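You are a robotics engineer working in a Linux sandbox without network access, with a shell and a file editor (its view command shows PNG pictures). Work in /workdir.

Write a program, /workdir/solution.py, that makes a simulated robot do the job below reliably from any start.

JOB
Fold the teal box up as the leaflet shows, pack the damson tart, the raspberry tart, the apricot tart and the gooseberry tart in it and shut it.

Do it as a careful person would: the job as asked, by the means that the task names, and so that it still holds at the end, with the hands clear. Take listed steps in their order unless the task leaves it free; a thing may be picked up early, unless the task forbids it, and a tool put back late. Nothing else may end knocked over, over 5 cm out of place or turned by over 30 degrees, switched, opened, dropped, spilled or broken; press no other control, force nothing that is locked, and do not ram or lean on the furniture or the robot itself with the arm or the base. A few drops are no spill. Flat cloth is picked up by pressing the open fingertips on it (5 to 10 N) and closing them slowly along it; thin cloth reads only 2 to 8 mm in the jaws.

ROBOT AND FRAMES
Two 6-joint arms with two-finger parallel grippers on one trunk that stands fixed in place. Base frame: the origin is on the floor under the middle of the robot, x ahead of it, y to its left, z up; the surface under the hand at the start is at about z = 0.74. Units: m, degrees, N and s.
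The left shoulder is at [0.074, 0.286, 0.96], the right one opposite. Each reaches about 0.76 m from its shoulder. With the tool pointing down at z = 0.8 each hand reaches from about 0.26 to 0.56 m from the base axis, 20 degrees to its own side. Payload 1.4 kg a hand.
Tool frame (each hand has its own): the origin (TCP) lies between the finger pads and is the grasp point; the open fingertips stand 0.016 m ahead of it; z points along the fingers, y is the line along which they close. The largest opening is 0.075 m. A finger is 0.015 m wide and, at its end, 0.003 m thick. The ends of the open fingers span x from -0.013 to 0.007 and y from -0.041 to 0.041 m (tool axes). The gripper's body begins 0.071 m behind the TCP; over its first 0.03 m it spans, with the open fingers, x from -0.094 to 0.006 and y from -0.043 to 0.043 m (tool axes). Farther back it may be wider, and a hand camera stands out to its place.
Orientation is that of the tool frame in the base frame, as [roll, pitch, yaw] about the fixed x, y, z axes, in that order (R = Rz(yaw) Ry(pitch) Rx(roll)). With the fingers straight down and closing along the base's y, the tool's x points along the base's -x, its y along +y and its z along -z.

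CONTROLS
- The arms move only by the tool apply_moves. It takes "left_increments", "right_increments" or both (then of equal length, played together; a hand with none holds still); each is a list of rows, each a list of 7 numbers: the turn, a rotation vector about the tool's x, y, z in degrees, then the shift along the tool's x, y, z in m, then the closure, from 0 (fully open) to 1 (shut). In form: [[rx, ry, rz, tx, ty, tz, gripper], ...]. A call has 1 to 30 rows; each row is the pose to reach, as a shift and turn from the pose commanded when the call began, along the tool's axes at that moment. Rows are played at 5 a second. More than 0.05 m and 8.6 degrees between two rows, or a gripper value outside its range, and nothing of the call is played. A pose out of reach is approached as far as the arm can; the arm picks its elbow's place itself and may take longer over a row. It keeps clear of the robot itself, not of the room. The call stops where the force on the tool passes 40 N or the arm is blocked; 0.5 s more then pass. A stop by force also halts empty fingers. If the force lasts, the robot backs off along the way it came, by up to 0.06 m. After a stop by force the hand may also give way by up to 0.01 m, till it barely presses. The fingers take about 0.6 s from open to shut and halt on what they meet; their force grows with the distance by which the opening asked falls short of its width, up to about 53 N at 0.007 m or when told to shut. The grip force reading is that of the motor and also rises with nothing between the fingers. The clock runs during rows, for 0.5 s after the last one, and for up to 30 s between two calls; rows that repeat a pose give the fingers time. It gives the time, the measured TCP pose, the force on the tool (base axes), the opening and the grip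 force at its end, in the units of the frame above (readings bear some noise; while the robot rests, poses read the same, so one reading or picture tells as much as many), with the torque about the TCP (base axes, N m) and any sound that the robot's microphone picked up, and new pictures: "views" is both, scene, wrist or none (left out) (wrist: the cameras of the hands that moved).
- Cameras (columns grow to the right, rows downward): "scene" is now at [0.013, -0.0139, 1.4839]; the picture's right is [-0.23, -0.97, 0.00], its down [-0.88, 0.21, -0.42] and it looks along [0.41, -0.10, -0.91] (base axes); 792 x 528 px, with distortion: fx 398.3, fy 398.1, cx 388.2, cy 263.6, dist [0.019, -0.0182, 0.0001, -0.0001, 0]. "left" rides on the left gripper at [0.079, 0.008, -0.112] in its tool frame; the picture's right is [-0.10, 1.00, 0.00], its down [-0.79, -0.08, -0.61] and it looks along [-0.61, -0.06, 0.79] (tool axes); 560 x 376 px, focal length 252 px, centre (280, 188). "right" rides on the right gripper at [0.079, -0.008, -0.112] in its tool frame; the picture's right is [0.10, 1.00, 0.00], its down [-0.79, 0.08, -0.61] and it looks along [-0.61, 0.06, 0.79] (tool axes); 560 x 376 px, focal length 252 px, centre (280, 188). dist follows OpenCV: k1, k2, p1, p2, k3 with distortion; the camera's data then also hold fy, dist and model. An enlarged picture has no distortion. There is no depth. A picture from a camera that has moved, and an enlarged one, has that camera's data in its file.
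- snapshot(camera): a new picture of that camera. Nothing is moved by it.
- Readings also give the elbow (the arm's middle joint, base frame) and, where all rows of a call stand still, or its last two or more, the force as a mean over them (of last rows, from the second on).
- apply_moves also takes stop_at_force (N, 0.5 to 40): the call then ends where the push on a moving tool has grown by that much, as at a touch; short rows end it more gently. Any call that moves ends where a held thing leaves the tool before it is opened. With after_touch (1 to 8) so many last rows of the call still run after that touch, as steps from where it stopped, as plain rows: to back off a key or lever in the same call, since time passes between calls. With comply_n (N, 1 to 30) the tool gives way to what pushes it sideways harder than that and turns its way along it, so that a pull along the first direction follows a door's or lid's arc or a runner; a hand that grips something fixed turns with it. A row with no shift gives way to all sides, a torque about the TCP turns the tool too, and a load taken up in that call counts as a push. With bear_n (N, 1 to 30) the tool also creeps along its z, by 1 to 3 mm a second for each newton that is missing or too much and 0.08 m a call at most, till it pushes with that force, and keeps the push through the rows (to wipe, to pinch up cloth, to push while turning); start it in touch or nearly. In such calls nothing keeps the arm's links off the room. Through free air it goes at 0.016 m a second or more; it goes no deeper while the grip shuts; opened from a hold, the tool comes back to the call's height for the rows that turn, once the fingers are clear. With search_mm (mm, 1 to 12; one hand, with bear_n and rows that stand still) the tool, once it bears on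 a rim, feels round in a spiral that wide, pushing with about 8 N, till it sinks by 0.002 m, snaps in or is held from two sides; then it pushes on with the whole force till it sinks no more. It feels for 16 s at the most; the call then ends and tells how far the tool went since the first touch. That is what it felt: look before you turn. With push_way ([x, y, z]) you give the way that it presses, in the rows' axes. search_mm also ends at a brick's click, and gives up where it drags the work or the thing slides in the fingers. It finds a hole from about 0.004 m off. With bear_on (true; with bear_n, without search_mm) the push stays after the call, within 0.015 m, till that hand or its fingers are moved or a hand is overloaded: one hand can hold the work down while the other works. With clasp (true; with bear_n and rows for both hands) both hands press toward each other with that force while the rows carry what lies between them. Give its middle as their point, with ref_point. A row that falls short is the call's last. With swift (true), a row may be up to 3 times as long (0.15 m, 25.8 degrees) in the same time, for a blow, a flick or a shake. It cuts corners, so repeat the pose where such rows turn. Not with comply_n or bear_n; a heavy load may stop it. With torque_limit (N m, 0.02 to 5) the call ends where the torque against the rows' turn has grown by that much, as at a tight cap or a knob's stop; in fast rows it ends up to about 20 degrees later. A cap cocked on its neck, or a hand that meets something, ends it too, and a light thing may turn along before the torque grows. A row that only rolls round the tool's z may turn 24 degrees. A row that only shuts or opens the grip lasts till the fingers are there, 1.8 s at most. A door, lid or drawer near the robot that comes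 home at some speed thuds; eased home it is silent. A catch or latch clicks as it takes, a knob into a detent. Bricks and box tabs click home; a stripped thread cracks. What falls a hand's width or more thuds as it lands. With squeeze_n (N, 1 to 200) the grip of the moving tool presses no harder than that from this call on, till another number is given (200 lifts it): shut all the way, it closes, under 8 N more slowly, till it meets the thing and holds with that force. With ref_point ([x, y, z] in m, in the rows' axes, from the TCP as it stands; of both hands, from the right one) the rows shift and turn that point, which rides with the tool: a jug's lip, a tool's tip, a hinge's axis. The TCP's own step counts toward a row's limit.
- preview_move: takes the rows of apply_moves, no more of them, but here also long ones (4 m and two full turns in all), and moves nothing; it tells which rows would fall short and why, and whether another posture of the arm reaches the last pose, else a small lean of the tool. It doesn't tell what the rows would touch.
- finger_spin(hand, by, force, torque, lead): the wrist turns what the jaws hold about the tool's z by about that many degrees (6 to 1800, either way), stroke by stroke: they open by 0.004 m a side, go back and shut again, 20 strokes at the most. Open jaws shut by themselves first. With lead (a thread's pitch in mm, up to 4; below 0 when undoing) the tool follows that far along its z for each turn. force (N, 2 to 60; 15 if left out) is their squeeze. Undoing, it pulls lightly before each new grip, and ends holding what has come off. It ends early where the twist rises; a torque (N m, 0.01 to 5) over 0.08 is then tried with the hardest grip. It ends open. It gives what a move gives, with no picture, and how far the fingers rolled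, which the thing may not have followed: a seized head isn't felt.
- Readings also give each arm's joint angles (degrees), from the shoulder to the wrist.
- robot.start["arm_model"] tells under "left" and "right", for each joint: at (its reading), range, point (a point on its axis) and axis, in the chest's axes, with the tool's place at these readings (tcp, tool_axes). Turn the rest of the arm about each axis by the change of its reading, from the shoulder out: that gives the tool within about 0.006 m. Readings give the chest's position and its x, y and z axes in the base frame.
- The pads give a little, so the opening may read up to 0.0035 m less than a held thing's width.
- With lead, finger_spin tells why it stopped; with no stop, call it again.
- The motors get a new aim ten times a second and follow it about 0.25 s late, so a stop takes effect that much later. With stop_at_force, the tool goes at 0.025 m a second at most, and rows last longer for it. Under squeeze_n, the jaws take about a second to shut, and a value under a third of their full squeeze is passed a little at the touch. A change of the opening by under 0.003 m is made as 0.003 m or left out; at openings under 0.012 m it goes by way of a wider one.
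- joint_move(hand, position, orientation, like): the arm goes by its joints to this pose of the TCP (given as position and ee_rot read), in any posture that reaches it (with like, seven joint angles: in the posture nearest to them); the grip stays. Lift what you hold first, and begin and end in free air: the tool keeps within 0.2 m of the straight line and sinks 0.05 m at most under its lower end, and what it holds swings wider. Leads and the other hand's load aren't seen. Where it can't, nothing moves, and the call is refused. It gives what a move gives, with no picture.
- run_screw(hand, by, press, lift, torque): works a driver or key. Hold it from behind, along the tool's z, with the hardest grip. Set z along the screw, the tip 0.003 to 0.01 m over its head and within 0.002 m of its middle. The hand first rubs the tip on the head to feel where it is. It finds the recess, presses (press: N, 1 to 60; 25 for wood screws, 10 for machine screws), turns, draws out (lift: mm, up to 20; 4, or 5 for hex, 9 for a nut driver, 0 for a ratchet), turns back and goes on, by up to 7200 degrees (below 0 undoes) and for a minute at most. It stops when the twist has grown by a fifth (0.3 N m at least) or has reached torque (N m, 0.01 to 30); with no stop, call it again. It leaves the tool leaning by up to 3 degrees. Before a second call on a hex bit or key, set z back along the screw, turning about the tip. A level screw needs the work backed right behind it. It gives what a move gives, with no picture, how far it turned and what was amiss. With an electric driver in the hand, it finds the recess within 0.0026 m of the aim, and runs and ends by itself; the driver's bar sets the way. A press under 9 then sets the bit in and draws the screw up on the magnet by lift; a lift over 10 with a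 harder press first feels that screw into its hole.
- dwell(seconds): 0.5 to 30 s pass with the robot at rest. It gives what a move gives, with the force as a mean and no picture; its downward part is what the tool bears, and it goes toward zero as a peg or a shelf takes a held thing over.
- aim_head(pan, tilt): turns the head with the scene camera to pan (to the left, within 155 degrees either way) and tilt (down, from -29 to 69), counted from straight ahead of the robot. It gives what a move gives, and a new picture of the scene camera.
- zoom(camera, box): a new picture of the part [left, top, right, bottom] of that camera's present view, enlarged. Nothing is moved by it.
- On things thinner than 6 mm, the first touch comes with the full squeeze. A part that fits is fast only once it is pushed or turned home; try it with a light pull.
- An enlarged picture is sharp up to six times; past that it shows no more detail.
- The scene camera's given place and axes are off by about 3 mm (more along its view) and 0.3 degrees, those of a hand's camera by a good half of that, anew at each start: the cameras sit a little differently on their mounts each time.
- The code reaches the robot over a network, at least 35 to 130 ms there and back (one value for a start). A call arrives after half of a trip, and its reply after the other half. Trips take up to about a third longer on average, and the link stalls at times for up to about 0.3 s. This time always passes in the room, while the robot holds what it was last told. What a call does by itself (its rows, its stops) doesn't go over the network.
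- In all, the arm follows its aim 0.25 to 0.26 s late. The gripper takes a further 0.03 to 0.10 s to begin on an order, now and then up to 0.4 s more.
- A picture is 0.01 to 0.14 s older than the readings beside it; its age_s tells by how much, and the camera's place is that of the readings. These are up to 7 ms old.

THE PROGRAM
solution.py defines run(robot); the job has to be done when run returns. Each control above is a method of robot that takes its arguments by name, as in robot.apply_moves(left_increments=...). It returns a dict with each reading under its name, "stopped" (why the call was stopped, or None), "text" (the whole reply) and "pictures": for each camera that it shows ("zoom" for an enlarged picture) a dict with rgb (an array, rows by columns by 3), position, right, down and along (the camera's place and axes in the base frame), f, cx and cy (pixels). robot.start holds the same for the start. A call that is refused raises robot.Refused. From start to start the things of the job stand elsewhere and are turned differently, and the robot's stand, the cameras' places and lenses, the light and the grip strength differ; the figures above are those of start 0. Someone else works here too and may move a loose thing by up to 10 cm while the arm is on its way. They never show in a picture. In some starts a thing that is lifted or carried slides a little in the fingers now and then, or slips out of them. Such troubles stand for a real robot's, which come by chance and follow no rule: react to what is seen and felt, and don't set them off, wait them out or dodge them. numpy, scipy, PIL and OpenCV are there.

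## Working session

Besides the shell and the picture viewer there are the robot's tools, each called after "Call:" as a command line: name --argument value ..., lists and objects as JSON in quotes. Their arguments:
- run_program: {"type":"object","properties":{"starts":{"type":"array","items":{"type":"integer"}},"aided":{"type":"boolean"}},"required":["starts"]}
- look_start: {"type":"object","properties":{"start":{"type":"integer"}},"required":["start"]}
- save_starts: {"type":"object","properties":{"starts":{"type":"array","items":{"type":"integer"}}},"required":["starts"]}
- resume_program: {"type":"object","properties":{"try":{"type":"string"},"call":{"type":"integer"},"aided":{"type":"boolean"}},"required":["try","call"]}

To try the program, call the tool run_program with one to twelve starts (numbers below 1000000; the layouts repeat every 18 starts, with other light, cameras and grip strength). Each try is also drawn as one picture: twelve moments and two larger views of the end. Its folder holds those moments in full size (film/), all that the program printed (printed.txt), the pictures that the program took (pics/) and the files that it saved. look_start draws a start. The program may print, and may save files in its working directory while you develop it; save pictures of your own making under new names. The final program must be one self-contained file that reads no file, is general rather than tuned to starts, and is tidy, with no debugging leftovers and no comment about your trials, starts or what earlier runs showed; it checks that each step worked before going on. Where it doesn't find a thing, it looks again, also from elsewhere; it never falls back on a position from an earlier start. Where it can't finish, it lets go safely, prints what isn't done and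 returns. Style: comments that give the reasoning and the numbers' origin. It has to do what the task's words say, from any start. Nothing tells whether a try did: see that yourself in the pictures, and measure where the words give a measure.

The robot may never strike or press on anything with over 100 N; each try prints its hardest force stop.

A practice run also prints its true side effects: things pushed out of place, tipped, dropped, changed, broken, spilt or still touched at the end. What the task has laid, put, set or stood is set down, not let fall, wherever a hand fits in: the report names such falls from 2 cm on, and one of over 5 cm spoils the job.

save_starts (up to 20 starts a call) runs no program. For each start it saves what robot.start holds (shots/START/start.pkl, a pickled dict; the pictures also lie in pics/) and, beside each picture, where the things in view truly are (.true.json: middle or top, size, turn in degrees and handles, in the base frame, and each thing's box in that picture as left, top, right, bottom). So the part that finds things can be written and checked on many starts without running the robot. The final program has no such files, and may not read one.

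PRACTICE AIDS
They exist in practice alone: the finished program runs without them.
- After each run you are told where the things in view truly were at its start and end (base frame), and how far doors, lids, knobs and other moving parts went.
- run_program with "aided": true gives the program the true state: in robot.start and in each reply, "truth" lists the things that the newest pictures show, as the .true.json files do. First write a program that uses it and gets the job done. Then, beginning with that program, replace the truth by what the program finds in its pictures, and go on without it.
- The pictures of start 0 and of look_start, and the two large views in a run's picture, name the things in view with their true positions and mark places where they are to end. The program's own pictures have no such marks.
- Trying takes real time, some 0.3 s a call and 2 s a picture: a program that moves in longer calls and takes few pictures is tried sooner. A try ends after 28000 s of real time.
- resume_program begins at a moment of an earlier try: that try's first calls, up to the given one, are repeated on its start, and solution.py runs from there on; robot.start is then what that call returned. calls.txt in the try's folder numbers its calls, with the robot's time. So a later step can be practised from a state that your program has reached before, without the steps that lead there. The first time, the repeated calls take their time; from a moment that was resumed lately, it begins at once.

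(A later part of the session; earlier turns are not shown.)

```bash
cd /workdir && cat core.py
```

```text
import contextlib
import functools
import itertools
import re

import cv2
import numpy as np
from scipy.optimize import least_squares
from scipy.spatial import cKDTree
from scipy.spatial.distance import cdist
from scipy.spatial.transform import Rotation

# Lengths are in mm, angles in degrees and forces in N, except at the robot's interface.
EX, EY, EZ = np.eye(3)
TABLE = 740.0


class Failed(Exception):
    """A step that could not be brought off."""


def vec(*v):
    return np.array(v, float)


def unit(v):
    return np.asarray(v, float) / np.linalg.norm(v)


def cross(a, b):
    return vec(a[1] * b[2] - a[2] * b[1], a[2] * b[0] - a[0] * b[2], a[0] * b[1] - a[1] * b[0])


def sin(a):
    return np.sin(a * (np.pi / 180))


def cos(a):
    return np.cos(a * (np.pi / 180))


def atan2(y, x):
    return np.degrees(np.arctan2(y, x))


def wrap(a):
    return (a + 180) % 360 - 180


def turn(rotvec):
    return cv2.Rodrigues(np.radians(np.asarray(rotvec, float)))[0]


def rotvec(R):
    return np.degrees(Rotation.from_matrix(R).as_rotvec())


def axes(z, x):
    """The orientation whose z is as given and whose x is as near to the given one as can be."""
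    z = unit(z)
    x = unit(np.asarray(x, float) - z * np.dot(x, z))
    return np.stack([x, cross(z, x), z], 1)


class Frame:
    """A place and an orientation."""

    def __init__(self, p=(0, 0, 0), R=np.eye(3)):
        self.p, self.R = np.array(p, float), R

    def __call__(self, points):
        return np.asarray(points, float) @ self.R.T + self.p

    def __mul__(self, other):
        return Frame(self(other.p), self.R @ other.R)

    def __add__(self, shift):
        return Frame(self.p + shift, self.R)

    def local(self, points):
        return (np.asarray(points, float) - self.p) @ self.R

    def inverse(self):
        return Frame(-self.p @ self.R, self.R.T)

    def toward(self, other, t):
        return Frame(self.p + t * (other.p - self.p), self.R @ turn(t * rotvec(self.R.T @ other.R)))

    @property
    def yaw(self):
        return atan2(self.R[1, 0], self.R[0, 0])


def level(x, y, z, yaw):
    return Frame((x, y, z), turn(yaw * EZ))


def placed(point, R, tool_point):
    """The tool's pose that has orientation R and one of its points at a given place."""
    return Frame(np.asarray(point, float) - R @ np.asarray(tool_point, float), R)


# ---------------------------------------------------------------- arms

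# Link lengths and joint ranges follow from robot.start["arm_model"]. The joints are base yaw,
# shoulder, elbow, wrist pitch, wrist yaw and roll.
UPPER_ARM, FOREARM, ELBOW_BEND, WRIST_LINK = 264.0, 252.3, 13.76, 74.0
WRIST_TO_TCP = vec(44.0, 0, 166.3)
JOINT_LOW, JOINT_HIGH = vec(-148, -88, 2, -88, 2, -118), vec(173, 118, 175, 88, 178, 118)
# N mm a radian, from how far each joint gives under a known push, the links' own flex included.
JOINT_STIFFNESS = vec(160, 250, 250, 21.5, 11.7, 10.8) * 1000
FULL_OPENING = 75.0
TIP = vec(0, 0, 17.5)  # the fingers touch 1.5 mm ahead of where they are seen to end


def fingertip(side, opening):
    """The middle of one finger's end, on the pad's side, in tool axes."""
    return TIP + EY * side * opening / 2


def lowest_corner(pitch):
    """Where the shut fingers touch a level face, with the hand leaning to its camera's side by pitch."""
    return TIP + 5 * np.sign(pitch) * EX


def forward(side, q):
    """The tool's pose at joint angles q, with a point on each joint's axis and that axis."""
    out = vec(cos(-side * q[0]), sin(-side * q[0]), 0)
    across = cross(EZ, out)

    def rising(angle):
        return cos(angle) * out + sin(angle) * EZ

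    foot = vec(60, 300 * side, 960)
    shoulder = foot + 20 * out
    elbow = shoulder + UPPER_ARM * rising(90 - q[1])
    pitch = elbow + FOREARM * rising(90 - q[1] - q[2] + ELBOW_BEND)
    link = rising(90 - q[1] - q[2] - q[3])
    wrist = pitch + WRIST_LINK * link
    z = link * cos(q[4] - 90) + across * side * sin(q[4] - 90)
    x = rising(-q[1] - q[2] - q[3])
    x = x * cos(q[5]) - side * cross(z, x) * sin(q[5])
    R = np.stack([x, cross(z, x), z], 1)
    return (Frame(wrist + R @ WRIST_TO_TCP, R), np.array([foot, shoulder, elbow, pitch, wrist, wrist]),
            np.array([-side * EZ, across, across, across, side * cross(link, across), -side * z]))


def inverse(side, tool):
    """The joint angles (elbow up) for a pose or a stack of poses; nan where the arm is too short or too long."""
    wrist = tool.p - tool.R @ WRIST_TO_TCP - vec(60, 300 * side, 960)
    yaw = atan2(wrist[..., 1], wrist[..., 0])

    def out(v):
        return cos(yaw) * v[..., 0] + sin(yaw) * v[..., 1]

    x, y, z = (tool.R[..., i] for i in range(3))
    dip = atan2(-z[..., 2], out(z))
    r, h = out(wrist) - WRIST_LINK * cos(dip) - 20, wrist[..., 2] + WRIST_LINK * sin(dip)
    span = np.hypot(r, h)
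    span = np.where((span > 50) & (span < UPPER_ARM + FOREARM - 2), span, np.nan)
    upper = atan2(h, r) + np.degrees(np.arccos((UPPER_ARM ** 2 + span ** 2 - FOREARM ** 2) / (2 * UPPER_ARM * span)))
    fore = atan2(h - UPPER_ARM * sin(upper), r - UPPER_ARM * cos(upper))
    aside = np.degrees(np.arcsin(np.clip(cos(yaw) * z[..., 1] - sin(yaw) * z[..., 0], -1, 1)))
    roll = atan2(sin(dip) * out(y) + cos(dip) * y[..., 2], -sin(dip) * out(x) - cos(dip) * x[..., 2])
    return np.stack([-side * yaw, 90 - upper, upper - fore + ELBOW_BEND, dip + fore - ELBOW_BEND,
                     90 + side * aside, -side * roll], -1)


def hand_gap(points, opening):
    """How far points, in tool axes, are from the hand; below zero within it."""
    x, y, z = points[:, 0], np.abs(points[:, 1]), points[:, 2]
    thick = np.interp(z, (-50, -12, 16), (23, 6.8, 2.2))
    flare = np.interp(z, (-54, -42, -26, 16), (-97, -60, -42, -5.5))
    finger = np.max([z - 16, -58 - z, x - 6, 0.73 * (flare - x), opening / 2 - y, y - opening / 2 - thick], 0)
    body = np.max([z + 56, -210 - z, x - 8, -97 - x, y - 45], 0)
    camera = np.max([z + 103, -140 - z, x - 104, -x, y - 22], 0)
    return np.minimum(np.minimum(finger, body), camera)


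def hand_outline(opening):
    """The hand's corners in tool axes, apart from the fingers' ends."""
    fingers = [(x, s * (opening / 2 + thick), z) for s in (1, -1)
               for x, z, thick in ((6, -12, 7), (-30, -12, 7), (6, -50, 23), (-60, -42, 20))]
    body = [(x, s * 45, z) for s in (1, -1) for x, z in ((8, -58), (-97, -54), (8, -200), (-97, -200))]
    camera = [(104, s * 22, z) for s in (1, -1) for z in (-103, -137)]
    return np.array(fingers + body + camera, float)


def hand_skin():
    grid = np.mgrid[-95:104:16.5, -42:43:14, -205:17:17].reshape(3, -1).T
    gap = hand_gap(grid, 0)
    return grid[(gap < 2) & (gap > -14)]


HAND_SKIN, FOREARM_RADIUS = hand_skin(), 40.0


def forearm(side, q):
    """Points along the middle of the forearm and the wrist."""
    joints = forward(side, q)[1]
    return np.vstack([np.linspace(joints[2], joints[3], 7), joints[4]])


def body_gap(points):
    """How far points are from the room that the robot keeps free round its stand and its shoulders."""
    x, y, z = points[:, 0], np.abs(points[:, 1]), points[:, 2]
    return min(np.max([x - 172, y - 440, z - 878], 0).min(), np.max([x - 128, y - 345, z - 985], 0).min())


class Way:
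    """A point of a path: the tool's true pose, the opening, the force that a point of the tool exerts, and
    where the box has been taken by then."""

    def __init__(self, tool, opening=None, force=(0, 0, 0), at=TIP, box=Frame()):
        self.tool, self.opening, self.box = tool, opening, box
        self.force, self.at = np.array(force, float), np.array(at, float)

    def on(self, box):
        """From the box's frame to the robot's."""
        return Way(box * self.tool, self.opening, box.R @ self.force, self.at, box * self.box)

    def toward(self, other, t):
        return Way(self.tool.toward(other.tool, t), self.opening + t * (other.opening - self.opening),
                   self.force + t * (other.force - self.force), self.at + t * (other.at - self.at))


def thinned(ways):
    """A path without the points that all but repeat the one before."""
    kept = ways[-1:]
    for way in ways[-2::-1]:
        change = way.tool.inverse() * kept[0].tool
        if np.linalg.norm(change.p) > 8 or np.linalg.norm(rotvec(change.R)) > 2:
            kept.insert(0, way)
    return kept


# What the readings don't show. The links bend by so many degrees for each metre of the hand's lever about
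# a joint. The rest differs from start to start: the offsets of the six joints, the shift and the lean of the
# arm's foot, and the shift of the tool. All are from the hands' cameras' places over the blank.
SAG = vec(0, 1.5, 0, 7.3, 8.2, 4)
USUAL_ERROR = vec(0, 0, 0, 0, 0, 0, 0, 0, 0, 0, -0.9, 1.3, 0, 0.4)
ERROR_SPREAD = vec(1, 1, 1, 3, 3, 3, 10, 5, 4, 0.3, 0.3, 0.8, 0.8, 0.8)


def torques(side, q, point, force):
    """What a force at a point of the tool takes from each joint."""
    tool, points, directions = forward(side, q)
    return (directions * np.cross(tool(point) - points, force)).sum(1)


def sag(side, q):
    return SAG * torques(side, q, (-30, 0, -110), -EZ) / 1000


class Arm:
    """One arm: what its readings truly mean, and what it has been told last."""

    def __init__(self, name, reply):
        self.name, self.side = name, 1 if name == "left" else -1
        self.mount, self.calibrated, self.parked = None, False, False
        self.correct(USUAL_ERROR)
        self.take(reply)
        self.way = Way(self.tool, self.opening)
        self.settle()

    def correct(self, error):
        foot, lean = vec(60, 300 * self.side, 960), turn((*error[9:11], 0))
        self.error, self.foot = error, Frame(foot + error[6:9] - lean @ foot, lean)

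    def take(self, reply):
        turned = Rotation.from_euler("xyz", reply[self.name + "_ee_rot"], degrees=True).as_matrix()
        self.read = Frame(vec(*reply[self.name + "_position"]) * 1000, turned)
        self.q = np.delete(vec(*reply[self.name + "_joint angles"]), 2)
        fine = inverse(self.side, self.read)  # the pose is given more finely than the angles
        if np.abs(fine - self.q).max() < 3:
            self.q = fine
        self.tool = self.true(self.q)
        self.bulk = self.tool(HAND_SKIN), forearm(self.side, self.q + self.error[:6])
        self.opening = reply[self.name + "_opening"] * 1000
        self.grip = reply[self.name + "_gripper_force"]
        self.force = vec(*reply[self.name + "_force"])

    def settle(self):
        """Go on from where the arm stands, as the robot does after a stop."""
        self.told, self.way = self.read, Way(self.tool, self.way.opening)

    def pose(self, angles):
        """The tool's pose at the true angles of the joints."""
        return self.foot * forward(self.side, angles)[0] * Frame(self.error[11:])

    def true(self, q):
        """The tool's pose at the angles that are read."""
        return self.pose(q + self.error[:6] + sag(self.side, q + self.error[:6]))

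    def joints(self, way):
        """The true angles to aim at. The joints are springs, so a force is got by aiming beyond the pose."""
        angles = inverse(self.side, self.foot.inverse() * (way.tool + way.tool.R @ -self.error[11:]))
        if way.force.any():
            angles = angles + np.degrees(torques(self.side, angles, way.at, way.force) / JOINT_STIFFNESS)
        return angles

    def bulk_at(self, tool):
        """Points on the hand, and along the middle of the forearm."""
        return tool(HAND_SKIN), forearm(self.side, self.joints(Way(tool)))

    def order(self, way):
        """The pose to tell the robot."""
        angles = self.joints(way)
        if np.isnan(angles).any():
            raise Failed("a pose is out of the %s arm's reach" % self.name)
        return forward(self.side, angles - sag(self.side, angles) - self.error[:6])[0]

    def margin(self, way):
        """The room, in degrees, to a joint's stop or to the straight elbow."""
        q = self.joints(way) - self.error[:6]
        room = np.minimum(np.minimum(q - JOINT_LOW, JOINT_HIGH - q).min(-1), (q[..., 2] - ELBOW_BEND - 12) / 2)
        return np.where(np.isnan(room), -90.0, room)

    def rows(self, ways, step):
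        """The path cut into rows of at most step mm; a repeated way is a row that stands still."""
        rows, last = [], self.way
        for way in ways:
            way = Way(way.tool, last.opening if way.opening is None else way.opening, way.force, way.at)
            a, b = self.order(last), self.order(way)
            # Three mm count as a degree; the robot takes 8.6 degrees a row at the most.
            count = max(np.linalg.norm(b.p - a.p) / step, np.linalg.norm(rotvec(a.R.T @ b.R)) / min(7, step / 3), 1)
            count = int(np.ceil(count - 1e-6))
            rows += [last.toward(way, (i + 1) / count) for i in range(count)]
            last = way
        return rows

    def tell(self, ways):
        """One row for each way, as the robot takes them."""
        start, rows = self.told.inverse(), []
        for self.way, self.told in [(way, self.order(way)) for way in ways]:
            change, closure = start * self.told, np.clip(1 - self.way.opening / FULL_OPENING, 0, 1)
            rows.append([float(v) for v in (*rotvec(change.R), *change.p / 1000, closure)])
        return {self.name + "_increments": rows}


class Rig:
    """The robot, moved along paths of true poses."""

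    def __init__(self, robot):
        self.robot, self.reply = robot, robot.start
        self.left, self.right = Arm("left", robot.start), Arm("right", robot.start)
        self.clicks = 0

    def take(self, reply):
        self.reply = reply
        self.left.take(reply)
        self.right.take(reply)
        self.clicks += reply["text"].lower().count("click")

    def move(self, arm, ways, step=25, holding=False, **options):
        """Play a path at step mm a row (a fifth of a second). Tells why it stopped, if it met something."""
        rows = arm.rows(ways, step)
        while rows:
            self.take(self.robot.apply_moves(**arm.tell(rows[:30]), views="none", **options))
            stop, played = self.reply["stopped"], 30
            if stop:
                played = int(row[1]) if (row := re.search(r"row (\d+)", stop)) else 1
                arm.way = rows[:played][-1]
                arm.settle()
                if "left the tool" not in stop:
                    return stop
                if holding:  # else it was only card that sprang off the fingers, and the path goes on
                    raise Failed("the %s hand lost its hold" % arm.name)
            rows = rows[played:]
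        return None

    def together(self, left, right):
        """Play two paths at once, a way of each to a row."""
        self.take(self.robot.apply_moves(**self.left.tell(left), **self.right.tell(right), views="none"))
        if self.reply["stopped"]:
            self.left.settle()
            self.right.settle()
            raise Failed("the hands met something")

    def sync(self, arm):
        """Rows count from the pose that the robot was told last; only a move by the joints names it outright."""
        told = arm.order(arm.way)
        angles = Rotation.from_matrix(told.R).as_euler("xyz", degrees=True)
        self.take(self.robot.joint_move(hand=arm.name, position=(told.p / 1000).tolist(), orientation=angles.tolist(),
                                        like=np.insert(arm.q, 2, 0).tolist()))
        arm.told = told

    def zoom(self, camera, low, high):
        return self.robot.zoom(camera=camera, box=[int(round(v)) for v in (*low, *high)])["pictures"]["zoom"]

    def wait(self, seconds):
        self.take(self.robot.dwell(seconds=seconds))

    def jaws(self, arm, opening, rows=3, **options):
        way = Way(arm.way.tool, opening, arm.way.force, arm.way.at)
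        return self.move(arm, [way] * rows, **options)

    def clearance(self, arm, tool, opening, points, other=None):
        """The room between an arm at a pose and the table, the robot itself, some points and the other arm's bulk."""
        skin, limb = other or (self.right if arm is self.left else self.left).bulk
        mine = forearm(arm.side, arm.joints(Way(tool)))
        corners = tool(hand_outline(opening))
        room = min(corners[:, 2].min() - TABLE, body_gap(corners), body_gap(mine) - FOREARM_RADIUS + 10)
        for things, radius in ((points, 0), (skin, 12), (limb, FOREARM_RADIUS)):
            if len(things):
                room = min(room, hand_gap(tool.local(things), opening).min() - radius,
                           cdist(mine, things).min() - radius - FOREARM_RADIUS)
        return room

    def travel(self, arm, tool, opening, points):
        """Up, across by the joints and down to a pose, just so high that the table and the points are missed."""
        def raised(pose, height):
            """Straight up as far as the wrist allows, and the rest with the shoulder."""
            for rise in np.arange(height, -1, -10):
                if rise < 10 or arm.margin(Way(pose + rise * EZ)) > 2:
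                    q = arm.joints(Way(pose + rise * EZ))
                    return [arm.joints(Way(pose)), q, q - vec(0, (height - rise) / 5, 0, 0, 0, 0)]

        def line(a, b):
            count = int(np.abs((b - a) * vec(1.5, 1.5, 1.5, 1, 1, 1)).max() / 4) + 1
            return [arm.pose(a + t * (b - a)) for t in np.arange(1, count + 1) / count]

        def room(poses, openings):
            return min(self.clearance(arm, pose, wide, points) for pose in poses for wide in openings)

        start, before = arm.way.tool, arm.way.opening
        if np.isnan(arm.joints(Way(start)) + arm.joints(Way(tool))).any():
            raise Failed("a pose is out of the %s arm's reach" % arm.name)
        paths = []
        for height in (40, 70, 100, 140, 180, 230, 280, 340):
            up, down = (raised(pose, max(TABLE + height - pose(TIP)[2], 0)) for pose in (start, tool))
            rising, across = line(*up[:2]) + line(*up[1:]), line(up[2], down[2])
            sinking = line(down[2], down[1]) + line(down[1], down[0])
            # The ends may be as close to things as they have to be; between them the hand keeps 20 mm off.
            spare = min(room(rising, [before]) - min(room([start], [before]) - 2, 8),
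                        room(sinking, [opening]) - min(room([tool], [opening]) - 2, 8),
                        room(across, [FULL_OPENING]) - 20, min(pose(TIP)[2] for pose in across) - TABLE - 35)
            paths.append((spare, [Way(pose, before) for pose in rising] + [Way(pose, opening) for pose in across + sinking]))
            if spare >= 0:
                break
        spare, ways = max(paths, key=lambda path: path[0])
        if spare < -12:
            raise Failed("the %s arm finds no free way" % arm.name)
        if self.move(arm, thinned(ways), step=40):
            raise Failed("the %s arm met something on its way" % arm.name)
        astray = arm.told.inverse() * arm.read
        if np.linalg.norm(astray.p) > 8 or np.linalg.norm(rotvec(astray.R)) > 3:
            self.sync(arm)
```

```bash
cd /workdir && cat model.py paths.py
```

```text
# ---------------------------------------------------------------- the box

# The blank's outline, measured in enlarged pictures. Its frame lies on the table under the middle of
# the base: x to the right side, y to the lid. The card is 3 mm thick and folds about its middle.
CARD = 3.0
SIDE_CREASE, SIDE_EDGE = 81.5, 129.4
EAR_CREASE, END_CREASE = 83.2, 86.6
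TOP_CREASE, INNER_CREASE, INNER_EDGE = 134.8, 141.4, 186.8
LID_CREASE, FLAP_CREASE, FLAP_EDGE = 135.0, 298.0, 337.0
WING_CREASE, WING_EDGE = 76.8, 117.0
WALL = SIDE_EDGE - SIDE_CREASE
KEPT = 0.58  # a crease that is held for some seconds keeps this share of the farthest that it was bent


def both_halves(half):
    return half + [(-x, y) for x, y in half[::-1]]


def make_panels():
    """name: (the panel that it hangs on, a point of the crease, its axis, the outline anticlockwise)"""
    panels = {"base": (None, None, None, both_halves([(SIDE_CREASE, -END_CREASE), (SIDE_CREASE, END_CREASE)]))}
    panels["front"] = ("base", (0, -END_CREASE), (-1, 0),
                       both_halves([(83, -TOP_CREASE), (83, -92), (SIDE_CREASE, -END_CREASE)]))
    panels["top"] = ("front", (0, -TOP_CREASE), (-1, 0), both_halves([(79, -INNER_CREASE), (79, -TOP_CREASE)]))
    panels["inner"] = ("top", (0, -INNER_CREASE), (-1, 0), both_halves(
        [(26.5, -INNER_EDGE), (28.5, -189.8), (61, -189.8), (63, -INNER_EDGE), (76, -INNER_EDGE), (79, -INNER_CREASE)]))
    panels["back"] = ("base", (0, END_CREASE), (1, 0), both_halves([(SIDE_CREASE, END_CREASE), (SIDE_CREASE, LID_CREASE)]))
    panels["lid"] = ("back", (0, LID_CREASE), (1, 0), both_halves([(77.7, LID_CREASE), (77.7, FLAP_CREASE)]))
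    panels["flap"] = ("lid", (0, FLAP_CREASE), (1, 0), both_halves([(72.1, FLAP_CREASE), (60.6, FLAP_EDGE)]))
    for tag, s in (("R", 1), ("L", -1)):
        def sided(outline):
            return [(s * x, y) for x, y in outline[::s]]

        panels["side" + tag] = ("base", (s * SIDE_CREASE, 0), (0, -s), sided(
            [(SIDE_CREASE, -EAR_CREASE), (SIDE_EDGE, -EAR_CREASE), (SIDE_EDGE, EAR_CREASE), (SIDE_CREASE, EAR_CREASE)]))
        panels["fear" + tag] = ("side" + tag, (0, -EAR_CREASE), (-1, 0), sided(
            [(84.1, -142.7), (117.5, -142.7), (127.5, -122.7), (127.5, -EAR_CREASE), (84.1, -EAR_CREASE)]))
        panels["bear" + tag] = ("side" + tag, (0, EAR_CREASE), (1, 0), sided(
            [(84.1, EAR_CREASE), (127.5, EAR_CREASE), (127.5, 118.7), (117.5, 138.7), (84.1, 138.7)]))
        panels["wing" + tag] = ("lid", (s * WING_CREASE, 0), (0, -s), sided(
            [(WING_CREASE, 140.4), (85, 142.1), (92.8, 146.8), (101.2, 156.1), (109.5, 168.8), (WING_EDGE, 185),
             (WING_EDGE, 275.4), (WING_CREASE, 290.4)]))
    return panels


PANELS = make_panels()


def panel_frame(name, angles):
    """The way from the flat blank (z = 0 in the card's middle) to the box's frame, for one panel."""
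    parent, point, axis, _ = PANELS[name]
    if parent is None:
        return Frame((0, 0, CARD / 2))
    R, crease = turn(vec(*axis, 0) * angles.get(name, 0.0)), vec(*point, 0)
    return panel_frame(parent, angles) * Frame(crease - R @ crease, R)


def panel_frames(angles):
    return {name: panel_frame(name, angles) for name in PANELS}


def crease_frame(name, along=0.0):
    """A frame on a panel's crease, in the flat blank's axes: x away from the panel, y the crease's axis."""
    _, point, axis, _ = PANELS[name]
    y = vec(*axis, 0)
    return Frame(vec(*point, 0) + along * np.abs(y), np.stack([np.cross(y, EZ), y, EZ], 1))


def reach_of(name):
    """How far a panel's outer edge is from its crease."""
    return -crease_frame(name).local([(x, y, 0) for x, y in PANELS[name][3]])[:, 0].min()


def spread(outline, spacing=7.0):
    """Points along a panel's outline and all over it."""
    corners = np.array(outline, float)
    edges = [a + t * (b - a) for a, b in zip(corners, np.roll(corners, -1, 0))
             for t in np.arange(0, 1, spacing / 1.5 / np.linalg.norm(b - a))]
    low, high = corners.min(0), corners.max(0)
    inside = [(x, y) for x in np.arange(low[0] + 5, high[0], 2 * spacing) for y in np.arange(low[1] + 5, high[1], 2 * spacing)
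              if cv2.pointPolygonTest(corners.astype(np.float32), (x, y), False) > 0]
    return np.array([(x, y, 0) for x, y in edges + inside])


SPREAD = {name: spread(panel[3]) for name, panel in PANELS.items()}


def hangs_on(name, other):
    return name is not None and (name == other or hangs_on(PANELS[name][0], other))


def family(name):
    """A panel and all that hangs on it."""
    return [other for other in PANELS if hangs_on(other, name)]


def card_points(angles, without=()):
    """Points all over the box in its own frame, without some panels."""
    return np.vstack([frame(SPREAD[name]) for name, frame in panel_frames(angles).items() if name not in without])


def rocked(angle, about=END_CREASE):
    """The box's pose, in its own frame, with the front tipped up: about the back wall's crease, or a line beyond."""
    pivot = Frame((0, about, CARD / 2))
    return pivot * Frame(R=turn(-angle * EX)) * pivot.inverse()


TART_WIDTH, TART_HEIGHT, BOARD = 52.0, 18.0, 12.0
TART_SKIN = np.array([(r * cos(a), r * sin(a), z) for r, z in ((26, 18), (26, 8), (13, 18)) for a in range(0, 360, 20)])
# These leave 18 mm between the tarts, and 12 mm to the lid's wings and flap.
SPOTS = [vec(x, y, CARD) for x in (-35, 35) for y in (-35, 35)]


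# ---------------------------------------------------------------- paths of the hands, in the box's frame

FRONT_PANELS = ("front", "top", "inner", "fearL", "fearR")
AMPLE = 8.0  # so much room, in mm or in degrees of a joint, is as good as more


class Plan:
    """A path that an arm can follow, in legs of some ways each."""

    def __init__(self, merit, arm, legs):
        self.merit, self.arm, self.legs = merit, arm, legs


class Paths:
    """The paths by which a hand could do one thing, each as (cost, legs), and the panels that it has to touch."""

    def __init__(self, hands, paths, angles, touched):
        self.hands, self.card, self.paths = hands, card_points(angles, touched), []
        for cost, legs in paths:
            ways = sum(legs, [])
            # The hand keeps the same room to the box wherever that lies.
            room = min(hand_gap(way.tool.local(way.box(self.card)), way.opening).min() for way in ways)
            if room > 0:
                tools = Frame([way.tool.p for way in ways], np.array([way.tool.R for way in ways]))
                self.paths.append((cost + max(5 - room, 0) / 2, tools, legs))

    def plans(self, rig, box, things, least, other=None):
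        """The plans that have the least room, first those that best keep off the joints' stops and all else."""
        def room_for(arm, ways, room):
            for way in ways:
                if room >= least:
                    room = min(room, arm.margin(way), rig.clearance(arm, way.tool, way.opening, things, other),
                               cdist(arm.bulk_at(way.tool)[1], way.box(self.card)).min() - FOREARM_RADIUS)
            return room

        found, cheapest = [], min((path[0] for path in self.paths), default=0)
        hopes = [(min(arm.margin(Way(box * tools)).min(), AMPLE), cost - cheapest, arm, legs)
                 for arm in (rig.left, rig.right) if arm.name in self.hands for cost, tools, legs in self.paths]
        for room, cost, arm, legs in sorted((hope for hope in hopes if hope[0] >= least), key=lambda hope: hope[1] - hope[0]):
            while found and found[-1].merit >= room - cost:
                yield found.pop()
            legs = [[way.on(box) for way in leg] for leg in legs]
            if (room := room_for(arm, sum(legs, []), room)) >= least:
                found = sorted([Plan(room - cost, arm, legs)] + found, key=lambda plan: plan.merit)
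        yield from found[::-1]


def hold(point, heading, flip, pitch=0.0):
    """A grip on the faces of the card, in the flat blank's axes: where the fingers end and which way they point.

    With pitch the hand leans toward its camera's side, in the card's plane.
    """
    z = vec(cos(heading), sin(heading), 0)
    return placed((*point, 0), axes(z, flip * cross(EZ, z)) @ turn(-pitch * EY), TIP)


def leaning(lean, pitch, flip=1):
    """The fingers close along the box's y; the hand leans to the front by lean, and to its camera's side by pitch."""
    return turn(lean * EX) @ axes(-EZ, -flip * EX) @ turn(-pitch * EY)


def backed_off(way, distance):
    return Way(way.tool + -distance * way.tool.R[:, 2], way.opening, box=way.box)


def over_table(way):
    """Backed off until the fingers' corners are 2 mm over the table, on which a leaning finger would jam."""
    corners = way.tool([TIP + (x, side * (way.opening / 2 + 2.2), 0) for x in (-6, 6) for side in (1, -1)])
    return backed_off(way, max(2 - corners[:, 2].min(), 0) / max(-way.tool.R[2, 2], 0.3))


def places_on(name):
    """Where along its crease a panel may be taken, each with its cost."""
    middle, span = {"side": (0, 60), "wing": (228, 30), "flap": (0, 40)}[name[:4]]
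    return (0, middle), (1, middle - span), (1, middle + span)


def pinching(name, angles):
    """Raise a panel that lies on the table, far enough for a finger to get under it.

    One finger presses on the card inside the crease, the other squeezes the panel's edge, and the hand
    rolls about the first. The forces stay within the hand, so neither the light blank nor the soft arm
    has to take them. The edge creeps off the fingertip within seconds, so it is one quick stroke.
    """
    inset, end, length, parent = 13, 43, reach_of(name), PANELS[name][0]
    first = -atan2(CARD + 0.3, inset + length)  # rolled back at first, so that the outer finger reaches the table
    press, push = 29, 6  # at a friction of 0.6 the inner finger then bears a squeeze of 17 N

    def chord(angle):
        """From the inner fingertip to the lower corner of the edge: how far out and how far up."""
        return inset + length * cos(angle) + CARD / 2 * sin(angle), length * sin(angle) - CARD / 2 * (1 + cos(angle))

    out, up = chord(max(angles[name], 0))
    on_pad = max(up * cos(first) - out * sin(first), 0)
    stroke = []
    for out, up in map(chord, np.linspace(max(angles[name], 0), end, 9)):
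        width = np.sqrt(out ** 2 + up ** 2 - on_pad ** 2)
        stroke.append((atan2(up, out) - atan2(on_pad, width), width))
    (_, width), (last, narrow) = stroke[0], stroke[-1]
    wide = min(width + 12, FULL_OPENING)

    def path(along, finger):
        crease = panel_frame(parent, angles) * crease_frame(name, along)

        def way(roll, width, opening, press=0.0, push=0.0, lift=0.0):
            at = fingertip(finger, width)
            R = turn(roll * EY) @ axes(-EZ, finger * EY)
            return Way(crease * placed((inset, 0, CARD / 2 + lift), R, at), opening, crease.R @ vec(push, 0, -press), at)

        spread = first * width / wide, wide, wide
        return ([way(*spread, lift=12)], [way(*spread, lift=-1), way(*spread, press)],
                [way(first, width, width - 2, press, push)], [way(roll, w, w, press, push) for roll, w in stroke[1:]],
                [way(last, narrow + 14, narrow + 14, 8)],
                [way(last, narrow + 14, narrow + 14, lift=-1), way(last / 2, narrow + 14, narrow + 14, lift=45)])

    return Paths(("left",), [(cost, path(along, finger)) for cost, along in places_on(name) for finger in (1, -1)],
                 angles, family(name) + [parent])


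def edge_grips(name, angles):
    """Grips (cost, hold, angle) over a panel's outer edge. The panel comes to that angle as the fingers close."""
    start, length, grips = angles[name], reach_of(name), []
    aloft = PANELS[name][0] == "lid"
    choice = (0, 10, 20) if name == "flap" else (25, 40, 55, 62, 70, 80) if aloft else (55, 62, 70, 80)
    for angle in sorted({max(start, angle) for angle in choice}):
        if angle - start > 56:  # with a friction of 0.6 the fingers would squeeze the panel out
            continue
        depth = 20 if aloft else min(25, (length * sin(start) - 3) / sin(angle))
        for cost, along in places_on(name):
            crease = crease_frame(name, along)
            grips += [(cost + (angle - start) / 12 + abs(pitch) / 12,
                       hold(crease((depth - length, 0, 0))[:2], crease.yaw, flip, pitch), angle)
                      for flip in (1, -1) for pitch in ((-35, -20, 0, 20, 35) if aloft else (0, 25))]
    return grips


def ear_grips(name, angles):
    """Grips on an ear from above. The fingers widen to one side, and have to stay clear of the side wall."""
    across, along, grips = (1 if name[-1] == "R" else -1), (1 if name[0] == "b" else -1), []
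    for flip in (1, -1):
        outward = hold((0, 0), 90 + 90 * across, flip).R[1, 0] * along < 0
        point = (across * (SIDE_EDGE - 24), along * (EAR_CREASE + (28 if outward else 42)))
        grips += [((not outward) + pitch / 8, hold(point, 90 + 90 * across, flip, pitch), angles[name])
                  for pitch in ((0, 15) if outward else (0,))]
    return grips


def handling(name, angles, grip, angle, out, back):
    """Take a panel by its faces, bring it through two legs of (its angle, the box's pose, press) and let it go."""
    def panel(angle):
        return panel_frame(name, {**angles, name: angle})

    def way(angle, box=Frame(), press=0.0):
        return Way(box * panel(angle) * grip, 0, -press * EZ, box=box)

    # The panel lies aslant between the open fingers, its edge on the outer pad.
    crease = crease_frame(name)
    edge = crease((-reach_of(name), crease.local(grip(TIP))[1], 0))
    depth = min(np.linalg.norm(edge - grip(TIP)), 30)
    opening = depth * abs(np.tan(np.radians(angle - angles[name]))) + 24
    shift = panel(angles[name])(edge) - panel(angle)(edge) + panel(angle).R[:, 2] * (opening / 2 - 12)
    around, last = Way(way(angle).tool + shift, opening), way(*back[-1])
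    return ([backed_off(around, depth + 15)], [over_table(Way(around.tool, opening - less)) for less in (0, 18)],
            [way(*point) for point in out], [way(*point) for point in back],
            [backed_off(Way(last.tool, 42, box=last.box), depth + 15)])


def bending(name, angles, press=5.0):
    """Turn a panel about its crease, while the table keeps the rest from turning.

    It springs back by four tenths, so it goes as far as its neighbours allow. A lid that stands up is laid on
    the table meanwhile, by rocking the box.
    """
    # A side that lies low gives too short a grip for the whole way, so it is first brought half up.
    # The flap is left at 70 degrees: its spring against the front wall is what holds the lid shut.
    end = {"side": 134 if angles[name] > 28 else 90, "fear": 150, "bear": 150, "wing": 148, "flap": 122}[name[:4]]
    rest = max(angles[name], KEPT * end)
    rock = angles["back"] + angles["lid"] if PANELS[name][0] == "lid" else 0

    def path(grip, angle):
        upright, first = max(angle, 80), 0 if rock else press / 2
        out = [(angle, Frame(), first), (upright, Frame(), first)]
        out += [(upright, rocked(t * rock), t * press / 3) for t in (0.25, 0.5, 0.75, 1) if rock]
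        out += [(a, rocked(rock), press) for a in np.linspace(upright, end, 7)[1:]]
        back = [(a, rocked(rock)) for a in np.linspace(end, rest, 5)[1:]] + [(rest, rocked(t * rock)) for t in (0.67, 0.33, 0) if rock]
        return handling(name, angles, grip, angle, out, back)

    grips = ear_grips(name, angles) if "ear" in name else edge_grips(name, angles)
    return Paths(("left",), [(cost, path(grip, angle)) for cost, grip, angle in grips], angles, family(name))


def by_the_front(angles, hands, height, out, back):
    """Grip the double wall from above, down to a height, and bring the box through two legs of (pose, press)."""
    def path(grip):
        def leg(points):
            return [Way(box * grip, 0, -press * EZ, box=box) for box, press in points]

        last = back[-1][0]
        return [Way(grip + 45 * EZ, 36)], [Way(grip, 36)], leg(out), leg(back), [Way(last * grip + 45 * EZ, 36, box=last)]

    return Paths(hands, [(abs(along) / 20 + abs(pitch) / 12, path(placed((along, 3.3 - END_CREASE, height), leaning(0, pitch, flip), TIP)))
                         for along in (-30, 0, 30) for flip in (1, -1) for pitch in (-30, -15, 0, 15, 30, 45)], angles, FRONT_PANELS)


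def carrying(angles, poses):
    """Slide the box through some poses: by its double wall, or else by the side that stands higher."""
    if angles["front"] > 80:
        return by_the_front(angles, ("left", "right"), TART_HEIGHT + 11, [(box, 0) for box in poses], [(poses[-1], 0)])
    name = "sideR" if angles["sideR"] > angles["sideL"] + 20 else "sideL"

    def path(grip, angle):
        press = (angle - angles[name]) / 20  # against the crease's spring
        return handling(name, angles, grip, angle, [(angle, box, press) for box in poses], [(angle, poses[-1], press)])

    return Paths(("left",), [(cost, path(grip, angle)) for cost, grip, angle in edge_grips(name, angles)], angles, family(name))


def dragging(angles, poses):
    """Slide the blank under the shut fingertips, which hold on it better than it does on the table."""
    def path(x, heading, pitch):
        corner = lowest_corner(pitch)

        def way(box, lift, press=0.0):
            return Way(box * placed((x, 30, CARD + lift), turn(heading * EZ) @ leaning(0, pitch), corner), 0, -press * EZ, corner, box)

        return [way(poses[0], 25)], [way(box, 0, 8) for box in poses], [way(poses[-1], 25)]

    return Paths(("left", "right"), [(pitch / 12 - x / 40, path(x, heading, pitch)) for x in (0, -55)
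                                     for heading in (-45, 0, 45) for pitch in (0, 15, 30)], angles, ["base", "back"])


def tipping(angles):
    """Stand the tray on the back wall and set it down again: the table does the bending, and the lid comes up."""
    rocks = np.linspace(0, 82, 13)
    return by_the_front(angles, ("left",), 17, [(rocked(a), 1 + a / 12) for a in rocks],
                        [(rocked(a), max(a - 35, 0) / 6) for a in rocks[-2::-1]])


def holding(angles):
    """Grip a side near its back end, and tip the blank about its far end so that a finger fits under the near one."""
    tipped = rocked(6.5, FLAP_EDGE)

    def path(name, flip, pitch):
        crease = crease_frame(name, 60)
        grip = hold(crease((25 - WALL, 0, 0))[:2], crease.yaw, flip * crease.R[0, 0], flip * pitch)
        at, upright = panel_frame(name, angles) * grip, panel_frame(name, {name: 90}) * grip
        return [Way(at + 45 * EZ, 30)], [Way(at, 30)], [Way(tipped * upright, 0, box=tipped)], [Way(upright, 0, -5 * EZ)]

    # The hand leans to the back, out of the other one's way.
    return Paths(("left",), [(cost + (name == "sideR"), path(name, flip, pitch)) for name in ("sideL", "sideR")
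                             for cost, flip, pitch in ((0, 1, 35), (0, -1, 20), (1, 1, 20), (1, -1, 5))], angles, ["sideL", "sideR"])


def rolling(angles):
    """Lift the front wall against the ears, wipe the inner wall over them, squeeze it to the front wall and draw it down.

    The front wall has to stand upright before the inner wall meets the ears, or it drags them along.
    """
    def path(x, pitch):
        def way(y, z, lean, opening, push=0.0, press=0.0):
            at = fingertip(1, opening)
            return Way(placed((x, y, z), leaning(lean, pitch), at), opening, (0, push, -press), at)

        low = 9 + 6 * sin(pitch)
        # The jaws leave wide open and go high, so that they miss a wall that springs up again.
        seat = [way(-83, low - 3, 0, 0, 0, press) for press in (24, 24, 0)], [way(-46, z, 0, FULL_OPENING) for z in (low, low, 100)]
        if angles["front"] > 80:
            return [way(-63, 80, 0, 40)], [way(-63, low, 0, 40)], [way(-75, low, 0, 14)], *seat
        return ([way(-205, 48, 40, 0)], [way(-200, 18, 40, 0), way(-164, 16, 40, 0)], [way(*point) for point in (
            (-164, 50, 40, 0, 0, -1), (-148, 70, 40, 0, 1, -1), (-120, 76, 40, 0, 2), (-90, 80, 35, 45, 3),
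            (-70, 79, 35, 45, 4, 2), (-55, 69, 35, 45, 4, 4), (-46, 50, 17, 45, 3, 5), (-44, 33, 0, 45, 2, 5),
            (-50, 19, 0, 38, 1, 3), (-60, low, 0, 28, 0, 1), (-74, low, 0, 14))], *seat)

    return Paths(("right",), [(pitch / 10 - x / 15, path(x, pitch)) for x in (0, -20) for pitch in (0, 15, 25, 35, 42)],
                 angles, FRONT_PANELS + ("base",))


def pressing(angles, force, hand, y=3.5 - END_CREASE):
    """The shut fingertips bear on the top of the double wall, lying across it so as not to miss it, or on the lid.

    They touch before they press: the aim for a force lies to the side, too, where the hand leans.
    """
    def path(x, lean, pitch, quarter):
        corner = lowest_corner(-lean * quarter)

        def way(z, press=0.0):
            return Way(placed((x, y - lean / 35, z), leaning(lean, pitch) @ turn(quarter * EZ), corner), 0, -press * EZ, corner)

        return [way(80)], [way(56), way(49), way(49), way(51, force)]

    # The right hand leans to the front, out of the left one's way.
    places = itertools.product((0, -45, 45), (25, 35, 43)) if hand == "right" else [(0, 0)]
    return Paths((hand,), [(lean / 8 + abs(x) / 90 + pitch / 15, path(x, lean, pitch, quarter)) for x, lean in places
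                           for pitch in (0, 15, 30) for quarter in (-90, 90)], angles, (*FRONT_PANELS, *family("lid")))


TUCK = range(68, 84)  # the lid's angles while the flap's edge goes from 20 mm over the front wall to 20 mm down in the box


def tucking(angles):
    """The fingers straddle the double wall, so that the box stays while the lid comes over. Then they push the flap in.

    The flap would else land on the wall. They hold it 10 degrees past the upright, and go down with it.
    """
    def path(lean, pitch):
        R = leaning(lean, pitch)

        def astride(z, opening):
            return Way(placed((0, 5.5 - END_CREASE, z), R, TIP), opening)

        def on_flap(lid):
            flap = panel_frame("flap", {"back": 90, "lid": lid, "flap": 190 - lid})
            return Way(placed(flap((0, FLAP_CREASE + min(18, 178 - 2 * lid), -CARD / 2)), R, TIP + 2.2 * EY), 0)

        return ([astride(80, 42)], [astride(38, 42), astride(38, 42), astride(38, 21)],
                [backed_off(astride(38, 24), 45), Way(on_flap(TUCK[0]).tool + (0, -45, 12), 0)],
                [on_flap(lid) for lid in TUCK], [backed_off(on_flap(TUCK[-1]), 40)])

    return Paths(("right",), [(abs(lean - 38) / 5 + pitch / 12, path(lean, pitch)) for lean in (33, 38, 45) for pitch in (0, 15, 30)],
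                 angles, FRONT_PANELS)


def closing(angles):
    """A finger pushes the lid over from behind. The back wall's crease is the softer, so that wall comes up first."""
    first = angles["back"], angles["lid"]

    def path(flip, pitch):
        def way(back, lid, along, lean, up=0.0, off=0.0, press=0.0, push=0.0):
            at = lowest_corner(pitch * (not up)) + (0, -flip * (2.2 + up / 6), -up)
            lid = panel_frame("lid", {"back": max(back, first[0]), "lid": max(lid, first[1])})
            return Way(placed(lid((0, LID_CREASE + along, -CARD / 2 - off)), leaning(-lean, pitch, flip), at), 0, (0, -push, -press), at)

        if sum(first) < 60:  # a low lid is lifted on the finger's back
            along, push = 85, 0
            up = [way(*first, 195, 50, 20, 10), way(*first, 166, 50, 20), way(55, 3, 164, 50, 20), way(75, 6, 164, 45, 20),
                  way(88, 8, 140, 38), way(90, 18, 130, 25), way(90, 32, 115, 12), way(90, 45, 98, 5)]
        else:  # one that has been bent before is pushed near its crease, or the wings would come down on the ears
            along, push = 45, 2
            up = [way(*first, 42, 42, off=20), way(*first, 42, 42), way(70, 45, 42, 30, push=1)]
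        return (up[:1], up[1:] + [way(90, 54, along, 3, push=push)], [way(90, lid, along, 0, press=150 / along, push=push) for lid in TUCK],
                [way(90, 90, along, 0, press=650 / along)], [way(90, 90, along, 0, off=off) for off in (8, 50)])

    return Paths(("left",), [(abs(pitch) / 12, path(flip, pitch)) for flip in (1, -1) for pitch in (0, 15, 30, -15)],
                 angles, family("back"))


def tart_grip(place, heading, pitch):
    """The pads are on the tart's middle, and the fingers' lowest corner is 4 mm over its underside."""
    return placed(place + (4 + 7 * cos(pitch) + 6 * sin(pitch)) * EZ, turn(heading * EZ) @ leaning(0, pitch), (0, 0, 9))


class Packing:
    """The paths by which some tarts, given by their places, could be carried into the box one after the other."""

    NARROW = TART_WIDTH + 10  # the opening between the walls and the other tarts

    def __init__(self, tarts, packed, angles):
        self.tarts, self.card = tarts, np.vstack([card_points(angles)] + [TART_SKIN + place for place in packed])
        self.spots = [spot for spot in SPOTS if all(np.linalg.norm(spot - place) > TART_WIDTH + 2 for place in packed)]

    def plans(self, rig, box, things, least):
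        """The plan for the first tart, if all have one. The spots that are hardest to reach are filled first."""
        card, spots, plans = box(self.card), [tuple(box(spot)) for spot in self.spots], []

        def around(place):
            return np.vstack([card, things[(things[:, 2] > place[2] + 2) & (np.hypot(*(things - place)[:, :2].T) > 30)]])

        @functools.cache
        def grip(arm, pitch, place):
            """The best (room, heading, opening) at a place."""
            points, found = around(place), []
            opening = self.NARROW if np.abs(box.local(place)).max() < END_CREASE else FULL_OPENING
            for heading in sorted(range(-120, 121, 15), key=abs):
                tools, room = [tart_grip(place + rise * EZ, heading - 15 * arm.side, pitch) for rise in (0, 20, 45, 65)], AMPLE
                for tool in tools[::-1]:
                    if room >= least:
                        room = min(room, arm.margin(Way(tool)))
                        room = min(room, rig.clearance(arm, tool, opening, points) + 2) if room >= least else room
                if room >= least:
                    found.append((room - abs(heading) / 60, heading - 15 * arm.side, opening))
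                if found and max(found)[0] > AMPLE - abs(heading) / 60 - 1:
                    break
            return max(found, default=None)

        def carry(arm, pitch, start, spot):
            (_, first, opening), (_, last, _) = grip(arm, pitch, tuple(start)), grip(arm, pitch, spot)

            def way(place, t, opening=0.0):
                return Way(tart_grip(place, first + t * (last - first), pitch), opening)

            # No higher than the other tarts and the walls ask for, so that a slip would be a short fall.
            ways = []
            for t in np.linspace(0, 1, int(np.linalg.norm(spot - start) / 24) + 2):
                place = start + t * (spot - start)
                near = np.abs(box.local(place)[:2]).max() < END_CREASE + TART_WIDTH / 2 + 34
                ways.append(way(vec(*place[:2], TABLE + (WALL + 13 if near else BOARD + TART_HEIGHT + 10)), t))
            points = around(start)
            if all(arm.margin(way) > least / 2 and rig.clearance(arm, way.tool, TART_WIDTH, points) > least for way in ways):
                return ([way(start + 45 * EZ, 0, opening)], [way(start, 0, opening)], ways, [way(spot - EZ / 2, 1)],
                        [way(spot + 65 * EZ, 1, self.NARROW)])

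        for start in self.tarts:
            options = []
            for arm, pitch in itertools.product((rig.right, rig.left), (0, 12, 24, 36, 44)):
                pick = grip(arm, pitch, tuple(start))
                for spot in spots if pick else ():
                    if put := grip(arm, pitch, spot):
                        merit = min(pick[0], put[0]) - pitch / 8
                        options.append((merit + np.linalg.norm(spot - arm.foot((60, 300 * arm.side, TABLE))) / 8, merit, arm, pitch, spot))
            for _, merit, arm, pitch, spot in sorted(options, key=lambda option: -option[0]):
                if legs := carry(arm, pitch, start, spot):
                    plans.append(Plan(merit, arm, legs))
                    spots.remove(spot)
                    break
            else:
                return
        yield Plan(min(plan.merit for plan in plans), plans[0].arm, plans[0].legs)
```

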